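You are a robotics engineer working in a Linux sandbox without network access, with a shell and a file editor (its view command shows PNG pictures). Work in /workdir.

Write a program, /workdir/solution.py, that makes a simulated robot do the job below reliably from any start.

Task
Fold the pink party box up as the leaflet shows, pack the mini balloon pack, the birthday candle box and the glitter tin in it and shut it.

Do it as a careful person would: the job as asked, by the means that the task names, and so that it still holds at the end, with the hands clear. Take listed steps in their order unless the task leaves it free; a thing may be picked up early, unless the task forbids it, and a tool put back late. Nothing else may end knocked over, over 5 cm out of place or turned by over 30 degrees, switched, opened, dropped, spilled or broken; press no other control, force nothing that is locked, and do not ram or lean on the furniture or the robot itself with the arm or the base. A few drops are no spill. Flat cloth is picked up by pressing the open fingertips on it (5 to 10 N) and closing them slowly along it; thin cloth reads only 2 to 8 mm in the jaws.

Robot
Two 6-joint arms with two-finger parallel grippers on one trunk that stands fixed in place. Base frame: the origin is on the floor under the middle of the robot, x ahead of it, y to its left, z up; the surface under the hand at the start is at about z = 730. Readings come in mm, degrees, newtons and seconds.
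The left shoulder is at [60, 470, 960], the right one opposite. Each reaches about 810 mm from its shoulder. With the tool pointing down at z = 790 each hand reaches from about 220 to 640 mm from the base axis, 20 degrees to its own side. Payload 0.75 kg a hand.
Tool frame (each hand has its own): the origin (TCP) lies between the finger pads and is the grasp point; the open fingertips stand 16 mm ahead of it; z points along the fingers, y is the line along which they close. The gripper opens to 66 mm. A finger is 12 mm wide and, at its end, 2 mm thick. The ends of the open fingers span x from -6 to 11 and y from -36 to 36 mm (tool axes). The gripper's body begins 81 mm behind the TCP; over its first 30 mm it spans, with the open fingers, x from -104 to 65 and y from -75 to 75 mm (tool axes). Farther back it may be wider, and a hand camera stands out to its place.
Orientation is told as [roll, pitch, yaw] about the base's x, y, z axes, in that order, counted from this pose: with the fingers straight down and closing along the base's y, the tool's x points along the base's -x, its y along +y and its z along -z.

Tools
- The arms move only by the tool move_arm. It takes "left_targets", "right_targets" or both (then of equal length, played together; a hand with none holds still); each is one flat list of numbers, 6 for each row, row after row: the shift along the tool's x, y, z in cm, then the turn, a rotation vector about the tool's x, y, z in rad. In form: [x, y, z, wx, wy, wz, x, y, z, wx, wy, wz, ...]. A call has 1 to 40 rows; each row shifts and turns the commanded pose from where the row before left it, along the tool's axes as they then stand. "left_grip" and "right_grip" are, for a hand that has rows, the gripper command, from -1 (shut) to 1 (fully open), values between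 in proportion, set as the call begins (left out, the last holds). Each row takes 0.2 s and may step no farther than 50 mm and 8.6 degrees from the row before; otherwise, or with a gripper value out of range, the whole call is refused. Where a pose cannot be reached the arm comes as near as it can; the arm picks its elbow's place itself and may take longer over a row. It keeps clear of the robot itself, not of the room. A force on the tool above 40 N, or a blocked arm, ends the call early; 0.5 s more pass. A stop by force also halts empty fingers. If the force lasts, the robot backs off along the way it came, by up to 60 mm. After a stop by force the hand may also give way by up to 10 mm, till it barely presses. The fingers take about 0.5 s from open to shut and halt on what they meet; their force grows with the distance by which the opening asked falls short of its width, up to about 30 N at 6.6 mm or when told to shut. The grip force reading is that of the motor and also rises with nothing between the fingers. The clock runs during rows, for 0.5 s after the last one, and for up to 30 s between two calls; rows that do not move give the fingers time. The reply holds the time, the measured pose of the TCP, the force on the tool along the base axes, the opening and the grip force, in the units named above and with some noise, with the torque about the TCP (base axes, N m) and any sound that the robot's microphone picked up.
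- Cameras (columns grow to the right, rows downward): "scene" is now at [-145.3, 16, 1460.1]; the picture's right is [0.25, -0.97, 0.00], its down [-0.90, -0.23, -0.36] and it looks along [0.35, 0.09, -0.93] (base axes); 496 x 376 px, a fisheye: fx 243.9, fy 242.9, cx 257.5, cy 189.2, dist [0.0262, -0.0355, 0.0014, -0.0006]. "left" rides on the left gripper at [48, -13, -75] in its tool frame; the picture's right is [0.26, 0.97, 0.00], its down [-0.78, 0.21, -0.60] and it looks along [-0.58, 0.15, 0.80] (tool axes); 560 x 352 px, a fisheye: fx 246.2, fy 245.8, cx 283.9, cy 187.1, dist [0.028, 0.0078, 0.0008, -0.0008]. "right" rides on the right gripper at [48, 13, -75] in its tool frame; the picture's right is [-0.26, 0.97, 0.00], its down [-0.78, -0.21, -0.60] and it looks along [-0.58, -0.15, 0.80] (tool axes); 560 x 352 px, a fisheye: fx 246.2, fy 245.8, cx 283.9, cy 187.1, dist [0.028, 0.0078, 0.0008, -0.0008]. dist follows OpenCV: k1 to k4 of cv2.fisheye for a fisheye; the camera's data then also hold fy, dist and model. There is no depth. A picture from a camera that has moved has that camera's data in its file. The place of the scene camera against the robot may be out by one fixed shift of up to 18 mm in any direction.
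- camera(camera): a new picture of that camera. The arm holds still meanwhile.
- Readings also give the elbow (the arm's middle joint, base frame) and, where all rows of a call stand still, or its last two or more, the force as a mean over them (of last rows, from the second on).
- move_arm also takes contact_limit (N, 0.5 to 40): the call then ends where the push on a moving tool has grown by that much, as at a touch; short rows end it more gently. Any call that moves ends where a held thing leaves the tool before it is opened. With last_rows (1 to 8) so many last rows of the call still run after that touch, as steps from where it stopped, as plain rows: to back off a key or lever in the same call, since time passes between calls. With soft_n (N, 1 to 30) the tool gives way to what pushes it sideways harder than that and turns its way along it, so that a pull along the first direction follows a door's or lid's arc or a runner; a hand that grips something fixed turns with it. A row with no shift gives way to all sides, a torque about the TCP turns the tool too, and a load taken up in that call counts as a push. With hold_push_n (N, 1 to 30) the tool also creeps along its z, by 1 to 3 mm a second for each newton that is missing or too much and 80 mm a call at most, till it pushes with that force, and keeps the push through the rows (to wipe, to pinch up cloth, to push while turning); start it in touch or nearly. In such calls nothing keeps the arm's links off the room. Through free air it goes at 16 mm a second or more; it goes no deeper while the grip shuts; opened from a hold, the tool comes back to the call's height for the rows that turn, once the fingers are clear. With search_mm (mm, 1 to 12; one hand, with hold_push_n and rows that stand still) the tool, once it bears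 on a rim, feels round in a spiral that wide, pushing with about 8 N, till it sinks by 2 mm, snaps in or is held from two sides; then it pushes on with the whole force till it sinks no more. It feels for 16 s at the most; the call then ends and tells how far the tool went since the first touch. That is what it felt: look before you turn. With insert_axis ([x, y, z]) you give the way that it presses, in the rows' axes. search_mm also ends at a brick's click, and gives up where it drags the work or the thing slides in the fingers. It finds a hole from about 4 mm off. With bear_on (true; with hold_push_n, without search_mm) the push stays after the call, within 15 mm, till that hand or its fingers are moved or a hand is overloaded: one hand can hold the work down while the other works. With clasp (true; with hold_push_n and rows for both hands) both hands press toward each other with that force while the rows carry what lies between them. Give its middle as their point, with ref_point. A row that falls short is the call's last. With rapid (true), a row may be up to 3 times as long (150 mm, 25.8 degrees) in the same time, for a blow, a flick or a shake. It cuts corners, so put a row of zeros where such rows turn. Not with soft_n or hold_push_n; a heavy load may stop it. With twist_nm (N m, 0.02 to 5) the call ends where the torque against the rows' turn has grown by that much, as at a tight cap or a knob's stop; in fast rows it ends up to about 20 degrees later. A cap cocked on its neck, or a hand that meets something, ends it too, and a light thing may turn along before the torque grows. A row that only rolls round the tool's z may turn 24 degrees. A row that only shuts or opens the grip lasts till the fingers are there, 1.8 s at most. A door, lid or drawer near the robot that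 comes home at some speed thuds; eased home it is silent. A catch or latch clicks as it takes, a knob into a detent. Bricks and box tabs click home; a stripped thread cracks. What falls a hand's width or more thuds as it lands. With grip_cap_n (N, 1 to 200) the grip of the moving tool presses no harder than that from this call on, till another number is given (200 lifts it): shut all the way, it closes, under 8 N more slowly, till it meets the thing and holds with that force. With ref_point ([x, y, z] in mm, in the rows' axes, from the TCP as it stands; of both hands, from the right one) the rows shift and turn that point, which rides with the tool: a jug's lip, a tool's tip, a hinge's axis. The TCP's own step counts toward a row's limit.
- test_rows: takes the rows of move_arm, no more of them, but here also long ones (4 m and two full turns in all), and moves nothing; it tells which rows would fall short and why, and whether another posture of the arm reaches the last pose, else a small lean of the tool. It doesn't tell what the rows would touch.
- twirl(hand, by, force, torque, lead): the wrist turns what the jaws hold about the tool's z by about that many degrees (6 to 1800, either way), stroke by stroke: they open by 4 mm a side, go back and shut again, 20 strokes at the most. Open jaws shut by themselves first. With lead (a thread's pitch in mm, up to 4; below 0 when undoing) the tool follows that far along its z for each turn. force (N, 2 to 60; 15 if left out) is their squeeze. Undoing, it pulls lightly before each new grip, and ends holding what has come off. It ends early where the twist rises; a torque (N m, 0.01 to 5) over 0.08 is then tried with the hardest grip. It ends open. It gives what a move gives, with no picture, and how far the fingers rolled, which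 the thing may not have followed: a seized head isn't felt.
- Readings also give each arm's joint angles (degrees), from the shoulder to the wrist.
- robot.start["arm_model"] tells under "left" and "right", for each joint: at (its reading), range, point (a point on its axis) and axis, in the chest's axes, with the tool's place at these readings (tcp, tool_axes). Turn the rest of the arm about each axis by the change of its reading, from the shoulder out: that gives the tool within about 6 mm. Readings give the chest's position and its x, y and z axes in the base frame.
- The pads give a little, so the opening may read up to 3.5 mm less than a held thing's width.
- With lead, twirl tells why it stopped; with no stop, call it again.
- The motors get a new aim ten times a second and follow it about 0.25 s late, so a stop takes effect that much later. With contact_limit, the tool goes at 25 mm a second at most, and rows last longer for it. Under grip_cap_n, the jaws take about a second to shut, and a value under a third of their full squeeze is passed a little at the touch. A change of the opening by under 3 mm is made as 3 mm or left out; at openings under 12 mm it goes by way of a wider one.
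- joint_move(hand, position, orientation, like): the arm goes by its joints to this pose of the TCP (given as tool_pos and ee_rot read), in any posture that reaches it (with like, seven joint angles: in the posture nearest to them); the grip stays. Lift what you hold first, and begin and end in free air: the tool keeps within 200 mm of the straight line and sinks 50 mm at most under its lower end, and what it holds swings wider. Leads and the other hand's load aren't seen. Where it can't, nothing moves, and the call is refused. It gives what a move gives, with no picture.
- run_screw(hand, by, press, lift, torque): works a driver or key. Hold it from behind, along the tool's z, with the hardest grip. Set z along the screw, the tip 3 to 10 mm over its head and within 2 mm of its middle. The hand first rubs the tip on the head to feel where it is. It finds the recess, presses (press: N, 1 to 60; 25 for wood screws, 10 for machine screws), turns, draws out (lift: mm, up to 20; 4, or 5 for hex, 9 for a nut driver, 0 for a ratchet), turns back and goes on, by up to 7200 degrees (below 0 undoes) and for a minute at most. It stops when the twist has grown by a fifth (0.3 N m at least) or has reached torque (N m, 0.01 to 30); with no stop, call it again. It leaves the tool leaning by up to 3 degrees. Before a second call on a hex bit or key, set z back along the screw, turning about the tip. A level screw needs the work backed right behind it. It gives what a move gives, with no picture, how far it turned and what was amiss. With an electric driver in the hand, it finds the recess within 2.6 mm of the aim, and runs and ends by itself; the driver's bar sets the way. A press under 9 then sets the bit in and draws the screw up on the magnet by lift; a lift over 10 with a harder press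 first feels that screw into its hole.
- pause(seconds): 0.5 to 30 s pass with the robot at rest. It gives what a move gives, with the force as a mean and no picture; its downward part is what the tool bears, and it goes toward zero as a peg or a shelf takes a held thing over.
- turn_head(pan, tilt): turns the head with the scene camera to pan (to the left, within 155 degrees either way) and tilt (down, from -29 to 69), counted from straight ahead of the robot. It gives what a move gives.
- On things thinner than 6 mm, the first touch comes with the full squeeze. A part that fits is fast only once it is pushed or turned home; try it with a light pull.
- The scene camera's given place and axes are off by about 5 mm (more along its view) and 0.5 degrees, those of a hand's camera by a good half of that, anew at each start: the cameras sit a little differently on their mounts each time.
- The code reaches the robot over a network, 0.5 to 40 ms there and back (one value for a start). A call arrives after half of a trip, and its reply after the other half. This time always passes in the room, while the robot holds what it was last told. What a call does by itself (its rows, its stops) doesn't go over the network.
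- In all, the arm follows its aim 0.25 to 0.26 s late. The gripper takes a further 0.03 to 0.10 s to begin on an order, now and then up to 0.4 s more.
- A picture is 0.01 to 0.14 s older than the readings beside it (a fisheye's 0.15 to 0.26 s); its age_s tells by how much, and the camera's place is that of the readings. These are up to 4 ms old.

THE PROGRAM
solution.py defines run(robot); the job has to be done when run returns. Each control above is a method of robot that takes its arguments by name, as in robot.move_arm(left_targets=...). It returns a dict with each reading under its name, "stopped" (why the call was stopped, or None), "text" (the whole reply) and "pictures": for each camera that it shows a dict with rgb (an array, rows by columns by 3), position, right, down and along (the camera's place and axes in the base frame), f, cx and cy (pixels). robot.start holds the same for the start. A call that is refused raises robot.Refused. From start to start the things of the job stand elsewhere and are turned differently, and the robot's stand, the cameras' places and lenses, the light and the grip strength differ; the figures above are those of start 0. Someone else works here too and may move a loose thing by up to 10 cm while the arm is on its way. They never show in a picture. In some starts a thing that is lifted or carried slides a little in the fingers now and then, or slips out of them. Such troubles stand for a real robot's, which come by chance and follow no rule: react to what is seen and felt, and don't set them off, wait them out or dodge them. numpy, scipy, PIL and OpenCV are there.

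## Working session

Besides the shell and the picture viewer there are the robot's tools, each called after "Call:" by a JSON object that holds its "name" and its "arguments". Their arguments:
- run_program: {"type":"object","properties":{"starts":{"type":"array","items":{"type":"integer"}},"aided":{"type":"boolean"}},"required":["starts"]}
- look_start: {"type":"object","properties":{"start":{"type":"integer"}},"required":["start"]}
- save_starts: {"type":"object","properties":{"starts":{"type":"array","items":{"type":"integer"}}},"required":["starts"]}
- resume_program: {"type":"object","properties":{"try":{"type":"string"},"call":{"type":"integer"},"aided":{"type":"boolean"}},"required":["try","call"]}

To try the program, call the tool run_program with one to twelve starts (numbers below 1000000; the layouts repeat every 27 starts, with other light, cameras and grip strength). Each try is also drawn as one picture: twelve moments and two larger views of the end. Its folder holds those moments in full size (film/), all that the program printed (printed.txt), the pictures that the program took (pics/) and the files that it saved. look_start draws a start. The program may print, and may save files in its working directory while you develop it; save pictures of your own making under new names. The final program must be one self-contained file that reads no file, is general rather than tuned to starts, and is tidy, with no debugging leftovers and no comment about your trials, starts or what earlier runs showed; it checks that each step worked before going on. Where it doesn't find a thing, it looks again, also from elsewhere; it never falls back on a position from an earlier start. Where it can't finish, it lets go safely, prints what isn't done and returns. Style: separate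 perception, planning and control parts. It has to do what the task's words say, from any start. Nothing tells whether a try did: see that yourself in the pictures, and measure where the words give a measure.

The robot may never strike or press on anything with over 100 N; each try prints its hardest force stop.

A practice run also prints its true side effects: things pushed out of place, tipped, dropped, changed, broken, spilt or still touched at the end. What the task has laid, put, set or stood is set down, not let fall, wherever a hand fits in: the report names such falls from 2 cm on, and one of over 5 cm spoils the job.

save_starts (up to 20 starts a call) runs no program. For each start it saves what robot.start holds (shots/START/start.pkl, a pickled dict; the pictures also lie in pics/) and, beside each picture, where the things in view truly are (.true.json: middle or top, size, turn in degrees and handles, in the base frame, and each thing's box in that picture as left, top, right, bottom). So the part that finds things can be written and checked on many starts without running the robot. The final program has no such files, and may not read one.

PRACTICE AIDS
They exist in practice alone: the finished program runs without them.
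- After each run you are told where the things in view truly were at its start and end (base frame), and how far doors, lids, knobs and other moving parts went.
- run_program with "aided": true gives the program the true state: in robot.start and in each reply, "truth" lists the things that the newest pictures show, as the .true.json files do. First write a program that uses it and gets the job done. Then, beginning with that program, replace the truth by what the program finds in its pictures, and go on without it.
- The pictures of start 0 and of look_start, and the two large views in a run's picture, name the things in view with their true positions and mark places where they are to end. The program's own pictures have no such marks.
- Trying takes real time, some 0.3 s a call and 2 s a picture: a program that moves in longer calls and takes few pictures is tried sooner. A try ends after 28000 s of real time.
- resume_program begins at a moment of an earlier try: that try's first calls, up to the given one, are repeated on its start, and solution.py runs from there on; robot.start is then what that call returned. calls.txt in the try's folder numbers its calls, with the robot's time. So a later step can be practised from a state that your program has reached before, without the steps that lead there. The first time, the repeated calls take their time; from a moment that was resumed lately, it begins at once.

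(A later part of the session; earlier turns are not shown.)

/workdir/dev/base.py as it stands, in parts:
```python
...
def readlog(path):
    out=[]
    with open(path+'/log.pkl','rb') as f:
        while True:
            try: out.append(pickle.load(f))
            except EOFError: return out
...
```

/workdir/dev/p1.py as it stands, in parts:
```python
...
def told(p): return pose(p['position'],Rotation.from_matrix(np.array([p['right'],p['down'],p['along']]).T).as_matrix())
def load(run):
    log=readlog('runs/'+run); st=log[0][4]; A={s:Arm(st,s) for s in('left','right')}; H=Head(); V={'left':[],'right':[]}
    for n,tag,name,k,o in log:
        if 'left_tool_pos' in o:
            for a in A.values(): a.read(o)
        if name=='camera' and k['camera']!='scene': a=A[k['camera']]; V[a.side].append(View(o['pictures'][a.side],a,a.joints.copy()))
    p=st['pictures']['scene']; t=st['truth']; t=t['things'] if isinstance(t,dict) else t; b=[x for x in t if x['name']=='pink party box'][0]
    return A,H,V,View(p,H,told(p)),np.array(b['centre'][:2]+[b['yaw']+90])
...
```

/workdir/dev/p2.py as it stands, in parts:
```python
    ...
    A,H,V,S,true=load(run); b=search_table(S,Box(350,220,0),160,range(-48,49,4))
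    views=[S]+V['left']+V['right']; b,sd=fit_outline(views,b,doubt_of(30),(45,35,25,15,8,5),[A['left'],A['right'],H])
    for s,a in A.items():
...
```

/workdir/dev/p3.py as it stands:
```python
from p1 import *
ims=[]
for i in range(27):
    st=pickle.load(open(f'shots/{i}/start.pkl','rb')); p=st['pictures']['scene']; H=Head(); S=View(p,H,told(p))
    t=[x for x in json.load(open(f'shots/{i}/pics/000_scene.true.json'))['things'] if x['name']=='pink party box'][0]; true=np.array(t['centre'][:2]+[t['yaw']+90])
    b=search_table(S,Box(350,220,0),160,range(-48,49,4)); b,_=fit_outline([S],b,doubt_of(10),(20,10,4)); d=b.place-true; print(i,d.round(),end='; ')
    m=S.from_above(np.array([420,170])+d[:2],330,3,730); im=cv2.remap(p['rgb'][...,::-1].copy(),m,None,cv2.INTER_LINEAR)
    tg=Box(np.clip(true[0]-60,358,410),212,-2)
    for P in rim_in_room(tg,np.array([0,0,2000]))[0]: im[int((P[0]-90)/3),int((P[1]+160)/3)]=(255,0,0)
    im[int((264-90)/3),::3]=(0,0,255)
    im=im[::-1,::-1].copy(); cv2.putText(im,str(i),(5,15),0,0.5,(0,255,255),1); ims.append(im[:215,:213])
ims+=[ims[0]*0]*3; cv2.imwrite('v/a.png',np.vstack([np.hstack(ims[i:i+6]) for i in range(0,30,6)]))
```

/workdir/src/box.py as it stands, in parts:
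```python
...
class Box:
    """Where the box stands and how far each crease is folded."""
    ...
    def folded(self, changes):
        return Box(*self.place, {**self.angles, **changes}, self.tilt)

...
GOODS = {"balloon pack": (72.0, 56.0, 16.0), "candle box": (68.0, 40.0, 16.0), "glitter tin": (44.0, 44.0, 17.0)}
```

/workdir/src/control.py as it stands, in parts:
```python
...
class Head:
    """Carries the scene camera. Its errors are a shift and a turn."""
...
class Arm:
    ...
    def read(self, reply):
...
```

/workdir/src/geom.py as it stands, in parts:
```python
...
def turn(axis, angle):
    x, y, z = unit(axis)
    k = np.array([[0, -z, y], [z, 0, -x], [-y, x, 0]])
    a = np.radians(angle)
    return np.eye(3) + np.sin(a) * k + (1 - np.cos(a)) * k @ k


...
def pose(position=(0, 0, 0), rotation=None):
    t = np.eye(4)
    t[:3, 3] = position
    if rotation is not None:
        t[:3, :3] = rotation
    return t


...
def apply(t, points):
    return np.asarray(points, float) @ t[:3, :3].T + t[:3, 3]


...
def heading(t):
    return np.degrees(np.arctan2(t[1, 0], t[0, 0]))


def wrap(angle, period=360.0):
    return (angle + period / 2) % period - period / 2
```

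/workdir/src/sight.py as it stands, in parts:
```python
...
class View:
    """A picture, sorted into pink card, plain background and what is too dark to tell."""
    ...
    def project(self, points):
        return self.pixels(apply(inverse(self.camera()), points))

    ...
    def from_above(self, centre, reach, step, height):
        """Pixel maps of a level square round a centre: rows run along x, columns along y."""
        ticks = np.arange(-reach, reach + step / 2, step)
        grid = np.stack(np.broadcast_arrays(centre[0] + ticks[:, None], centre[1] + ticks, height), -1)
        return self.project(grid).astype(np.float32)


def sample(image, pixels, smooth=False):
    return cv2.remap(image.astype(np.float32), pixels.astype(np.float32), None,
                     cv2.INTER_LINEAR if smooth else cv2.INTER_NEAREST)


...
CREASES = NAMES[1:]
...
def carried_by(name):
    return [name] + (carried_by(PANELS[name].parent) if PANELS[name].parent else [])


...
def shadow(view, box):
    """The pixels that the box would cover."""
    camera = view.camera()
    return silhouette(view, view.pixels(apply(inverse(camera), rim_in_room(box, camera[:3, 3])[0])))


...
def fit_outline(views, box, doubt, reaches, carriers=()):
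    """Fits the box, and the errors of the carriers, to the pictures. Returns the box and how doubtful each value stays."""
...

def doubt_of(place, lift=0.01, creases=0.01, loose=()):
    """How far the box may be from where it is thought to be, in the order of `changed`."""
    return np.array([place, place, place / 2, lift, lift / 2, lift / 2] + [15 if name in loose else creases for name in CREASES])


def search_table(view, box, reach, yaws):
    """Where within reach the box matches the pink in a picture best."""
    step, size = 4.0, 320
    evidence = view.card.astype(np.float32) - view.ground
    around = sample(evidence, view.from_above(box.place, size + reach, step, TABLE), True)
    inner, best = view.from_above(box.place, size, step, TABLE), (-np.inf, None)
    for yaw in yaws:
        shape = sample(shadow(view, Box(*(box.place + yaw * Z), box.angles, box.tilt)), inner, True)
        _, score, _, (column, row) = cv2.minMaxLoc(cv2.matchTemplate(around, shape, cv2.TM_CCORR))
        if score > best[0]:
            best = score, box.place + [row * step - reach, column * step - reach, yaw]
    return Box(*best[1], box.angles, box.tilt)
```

View /workdir/v/a.png

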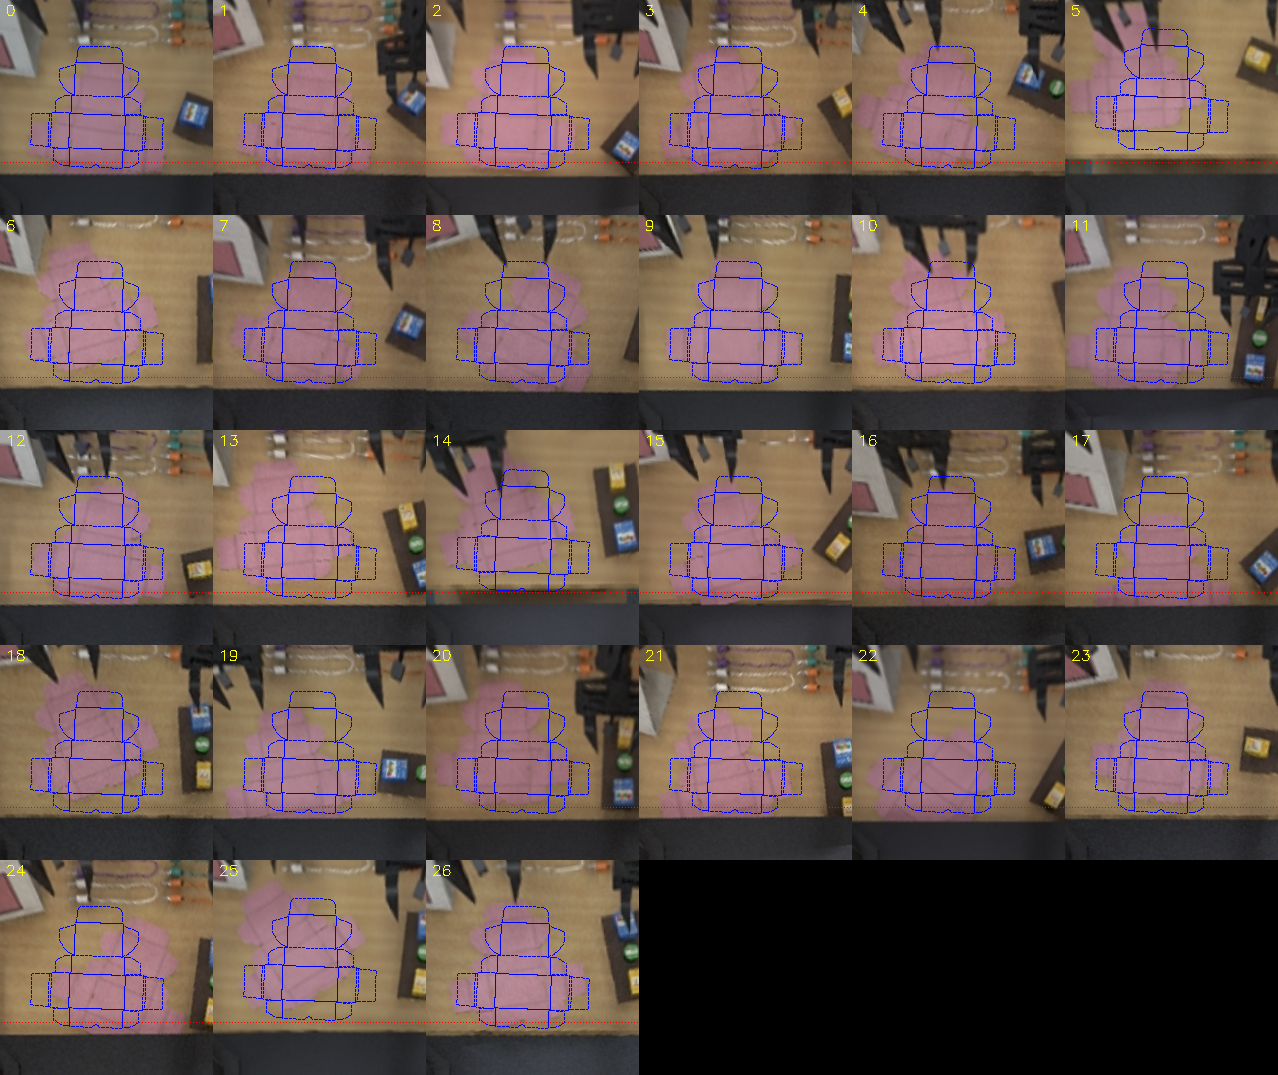

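```bash
cd /workdir && mkdir -p old && cp -r src old/src_ctx9 && cat >> src/sight.py <<'E'


def match(views, box):
    """How much pink, less how much background, the box would cover in the pictures."""
    masks = [shadow(view, box) > 0 for view in views]
    return sum((int(view.card[mask].sum()) - int(view.ground[mask].sum())) / view.carrier.closeness ** 2
               for view, mask in zip(views, masks))


def bare_share(view, box):
    """The share of the box's place in a picture at which the background shows."""
    mask = shadow(view, box) > 0
    return (view.ground[mask].sum() + 1) / (view.ground[mask].sum() + view.card[mask].sum() + 1)


def scan_crease(views, box, name):
    """The fold of one crease that matches best; where the pictures do not tell, the expected one stays."""
    expected = box.angles[name]
    angles = [expected + change for change in range(-120, 60, 8) if -4 < expected + change < 130]
    return box.folded({name: max(angles, key=lambda a: match(views, box.folded({name: a})) - 6 * abs(a - expected))})


def track(views, box, loose=(), lifted=False):
    """The box as the pictures show it; the first is the scene's. `loose` names the creases that were worked on."""
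    def refined(box):
        for name in loose:
            box = scan_crease(views, box, name)
        box = fit_outline(views, box, doubt_of(box, 8, 8 * lifted), (30, 20, 12))[0]
        return fit_outline(views, box, doubt_of(box, 4, 4 * lifted, loose), (12, 8, 5, 3))[0]
    found = [refined(box)]
    if not lifted and bare_share(views[0], found[0]) > 0.06:
        moved = box
        for reach, yaws in ((160, range(-48, 49, 6)), (32, range(-6, 7, 3))):
            moved = search_table(views[0], moved, reach, yaws)
        found.append(refined(moved))
    return max(found, key=lambda box: match(views, box))


# ---------------------------------------------------------------------------
# Perception: the goods
# ---------------------------------------------------------------------------


def goods_mask(view, name):
    red, green, blue = view.rgb.transpose(2, 0, 1)
    total = red + green + blue + 40
    if name == "balloon pack":
        return (blue - red > 0.15 * total) & (blue - green > 0.06 * total)
    if name == "candle box":
        return (green - blue > 0.19 * total) & (np.abs(red - green - 0.05 * total) < 0.08 * total)
    return (green - red > 0.08 * total) & (green - blue > 0.09 * total)


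def goods_rim(name):
    length, width, height = GOODS[name]
    if name == "glitter tin":
        outline = np.array([turn(Z, a) @ X * length / 2 for a in range(0, 360, 10)])
    else:
        corners = np.array([(1, 1, 0), (-1, 1, 0), (-1, -1, 0), (1, -1, 0)]) * [length / 2, width / 2, 0]
        outline = np.linspace(corners, np.roll(corners, 1, 0), 6)[1:].reshape(-1, 3)
    return np.vstack([outline, outline + height * Z])


def spot_goods(views, name, near, reach):
    """The place within reach where the thing's colour shows best, or None. `near` also tells its top's height."""
    step, radius = 3.0, GOODS[name][0] / 2
    seen = np.max([sample(goods_mask(view, name), view.from_above(near, reach + 60, step, near[2])) for view in views], 0)
    ticks = np.arange(-60, 61, step)
    distance = np.hypot(ticks[:, None], ticks)
    disc = ((distance < radius) - 1.0 * (np.abs(distance - radius - 16) < 8)) / (distance < radius).sum()
    score = np.minimum(cv2.matchTemplate(seen, disc.astype(np.float32), cv2.TM_CCORR), 0.7)
    offsets = np.moveaxis(np.indices(score.shape), 0, -1) * step - reach
    best = np.unravel_index((score - np.linalg.norm(offsets, axis=-1) / 1500).argmax(), score.shape)
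    return np.array([*(near[:2] + offsets[best]), near[2]]) if score[best] > 0.2 else None


def fit_goods(views, name, top, levels):
    """The frame under a thing that was spotted at `top` and lies on one of the levels, or None."""
    body, ways = goods_rim(name), np.array([(turn(Z, a) @ X)[:2] for a in range(0, 360, 10)]).T
    ring = top + np.array([turn(Z, a) @ X * (GOODS[name][0] / 2 + 26) for a in range(0, 360, 15)])
    extents = []
    for view in views:
        region = cv2.fillPoly(np.zeros(view.card.shape, np.uint8), [np.int32(view.project(ring))], 1)
        _, labels, stats, _ = cv2.connectedComponentsWithStats(region * goods_mask(view, name))
        areas = stats[1:, cv2.CC_STAT_AREA]
        if areas.sum() > 0.06 * region.sum() > 0:
            pixels = np.argwhere(np.isin(labels, 1 + np.flatnonzero(areas > 0.15 * areas.max())))[:, ::-1]
            extents.append((view, (pixels @ ways).max(0)))
    if not extents:
        return None

    def misfit(x, level):
        points = apply(pose([*x[:2], level], turn(Z, x[2])), body)
        return np.concatenate([(view.project(points) @ ways).max(0) - extent - x[3] for view, extent in extents] + [4 * x[3:]])
    fits = [(least_squares(misfit, [*top[:2], yaw, 0], loss="cauchy", args=(level,), max_nfev=25), level)
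            for level in levels for yaw in ((0,) if name == "glitter tin" else (0, 45, 90, 135))]
    fit, level = min(fits, key=lambda pair: pair[0].cost)
    return pose([*fit.x[:2], level], turn(Z, fit.x[2]))
E
python3 - <<'E'
s=open('/workdir/src/sight.py').read()
a=s.index('def doubt_of'); b=s.index('def search_table')
s=s[:a]+'''def doubt_of(box, place, lift=0.0, loose=()):
    """How far the box may be from where it is thought to be, in the order of `changed`."""
    def give(name):
        lying = not lift and all(abs(box.angles[crease]) < 4 for crease in carried_by(name)[:-1])
        return 12 if name in loose else 0.05 if lying else 1.5
    return np.array([place, place, place / 2, lift, lift / 2, lift / 2] + [give(name) for name in CREASES]) + 0.01


'''+s[b:]
open('/workdir/src/sight.py','w').write(s)
E
sed -i 's/doubt_of(10)/doubt_of(b,10)/; s/doubt_of(30)/doubt_of(b,30)/g' dev/p1.py dev/p2.py dev/p3.py
cat > dev/p4.py <<'E'
from p1 import *
FULL={'balloon pack':'mini balloon pack','candle box':'birthday candle box','glitter tin':'glitter tin'}
for i in range(27):
    st=pickle.load(open(f'shots/{i}/start.pkl','rb')); p=st['pictures']['scene']; H=Head(); S=View(p,H,told(p))
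    T={t['name']:t for c in('scene','left','right') for t in json.load(open(f'shots/{i}/pics/000_{c}.true.json'))['things']}; t=T['pink party box']; true=np.array(t['centre'][:2]+[t['yaw']+90])
    b=search_table(S,Box(350,220,0),160,range(-48,49,4)); b,_=fit_outline([S],b,doubt_of(b,10),(20,10,4)); d=b.place-true; o=''; t0=time.time()
    for n,f in FULL.items():
        top=spot_goods([S],n,np.array([410,-140,755.]),240); F=None if top is None else fit_goods([S],n,top,[739])
        o+=' None' if F is None else ' %s'%np.r_[F[:2,3]-d[:2]-T[f]['centre'][:2],wrap(heading(F)-T[f]['yaw']-90,180)*(n[0]!='g')].round()
    print(i,o,'%.1f'%(time.time()-t0))
log=readlog('runs/072_start9'); print([list(o) for n,tag,name,k,o in log if name=='camera'][0], [o['pictures']['scene']['position'] for n,tag,name,k,o in log if name=='camera'][:4])
E
python3 dev/p4.py
```

```text
0  [-5. -2. -1.] [ -6.  -4. -15.] [-1. -6. -0.] 0.1
1  [-12.   6.  -9.] [ -6.   8. -15.] [-3.  1. -0.] 0.1
2  [-2. -2. -1.] None [ 1. -2. -0.] 0.1
3  [ 2. -2. -1.] None [3. 0. 0.] 0.1
4  [-13.   4.  -6.] [ -5.  -1. -13.] [-3. -0.  0.] 0.1
5  [ 1.  3. -1.] None [4. 0. 0.] 0.1
6  [-17.   0. -88.] None [ 3. -1.  0.] 0.1
7  [-9.  1. 16.] [ -2.   1. -11.] [ 0. -2.  0.] 0.1
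8  [-19.  -6. -86.] None [  1. -11.   0.] 0.1
9  [-4.  0. -0.] None [-1.  2. -0.] 0.0
10  [-19.  -0.  84.] [ 1.  1. -6.] [ 1. -1.  0.] 0.1
11  [ 1. -2.  3.] None [ -79. -280.   -0.] 0.1
12  [1. 1. 2.] None [ 2. -1.  0.] 0.0
13  [-4. -4.  2.] None [-112. -284.    0.] 0.0
14  [ 1. -2.  1.] None [ 4. -2. -0.] 0.1
15  [-17.  14.  90.] None [-11.   9.   0.] 0.1
16  [-10.   1.  20.] [ -1.   6. -11.] [ 4.  5. -0.] 0.1
17  [-1. -1. -3.] [ 1. -2. -2.] [ 4. -2. -0.] 0.1
18  [-21.   1.  88.] None [ 1.  2. -0.] 0.1
19  [-1.  2. -3.] [  0.   1. -11.] [ 3. -0.  0.] 0.1
20  [-3. -4. -7.] None [ 1. -0.  0.] 0.1
21  [-15.   6. -85.] None [6. 4. 0.] 0.1
22  [-19.  11. -87.] None [ 0. -0.  0.] 0.1
23  [-3.  3.  1.] None [-2.  2. -0.] 0.0
24  [-19.  -2.  80.] None [ 4. -5.  0.] 0.1
25  [-20.   5. -79.] None [4. 2. 0.] 0.1
26  [-18.  -6. -89.] None [ 3. -2. -0.] 0.0
['stopped', 'text', 'taken', 'truth', 'pictures'] [array([-126.1,  -26.5, 1479. ]), array([-126.1,  -26.6, 1479. ]), array([-126.1,  -26.5, 1479. ]), array([-126.1,  -26.5, 1479. ])]
```

```bash
cd /workdir && wc -l src/*.py dev/*.py && ls runs | tail -5
```

```text
    92 src/box.py
   233 src/control.py
    93 src/geom.py
    83 src/kinematics.py
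   174 src/plan.py
    85 src/room.py
   305 src/sight.py
   357 src/steps.py
    46 dev/base.py
    37 dev/cal1.py
    33 dev/cal2.py
    35 dev/cal3.py
    17 dev/cam.py
    43 dev/clear.py
    37 dev/e17.py
    28 dev/e20.py
    15 dev/e21.py
    21 dev/e22.py
   101 dev/exp.py
    55 dev/fit0.py
    71 dev/flat.py
    17 dev/geo.py
    80 dev/job.py
    24 dev/kin.py
    16 dev/opt.py
    18 dev/over.py
    32 dev/p1.py
    18 dev/p2.py
    12 dev/p3.py
    11 dev/p4.py
   111 dev/prims.py
    12 dev/rect.py
    52 dev/rig.py
    14 dev/sheet.py
     9 dev/t1.py
    18 dev/t10.py
    27 dev/t11.py
     4 dev/t12.py
    22 dev/t14.py
    11 dev/t15.py
    16 dev/t16.py
     8 dev/t17.py
    18 dev/t18.py
    26 dev/t19.py
     7 dev/t2.py
    24 dev/t20.py
    39 dev/t21.py
    14 dev/t22.py
    37 dev/t23.py
    15 dev/t24.py
    38 dev/t25.py
    28 dev/t26.py
     5 dev/t27.py
     5 dev/t28.py
    16 dev/t29.py
    16 dev/t3.py
    12 dev/t4.py
    16 dev/t5.py
    12 dev/t6.py
    13 dev/t7.py
    26 dev/t8.py
    13 dev/t9.py
    12 dev/tips.py
    16 dev/v1.py
    37 dev/v2.py
    39 dev/v3.py
  2977 total
068_start9
069_start9
070_start9
071_start9
072_start9
```

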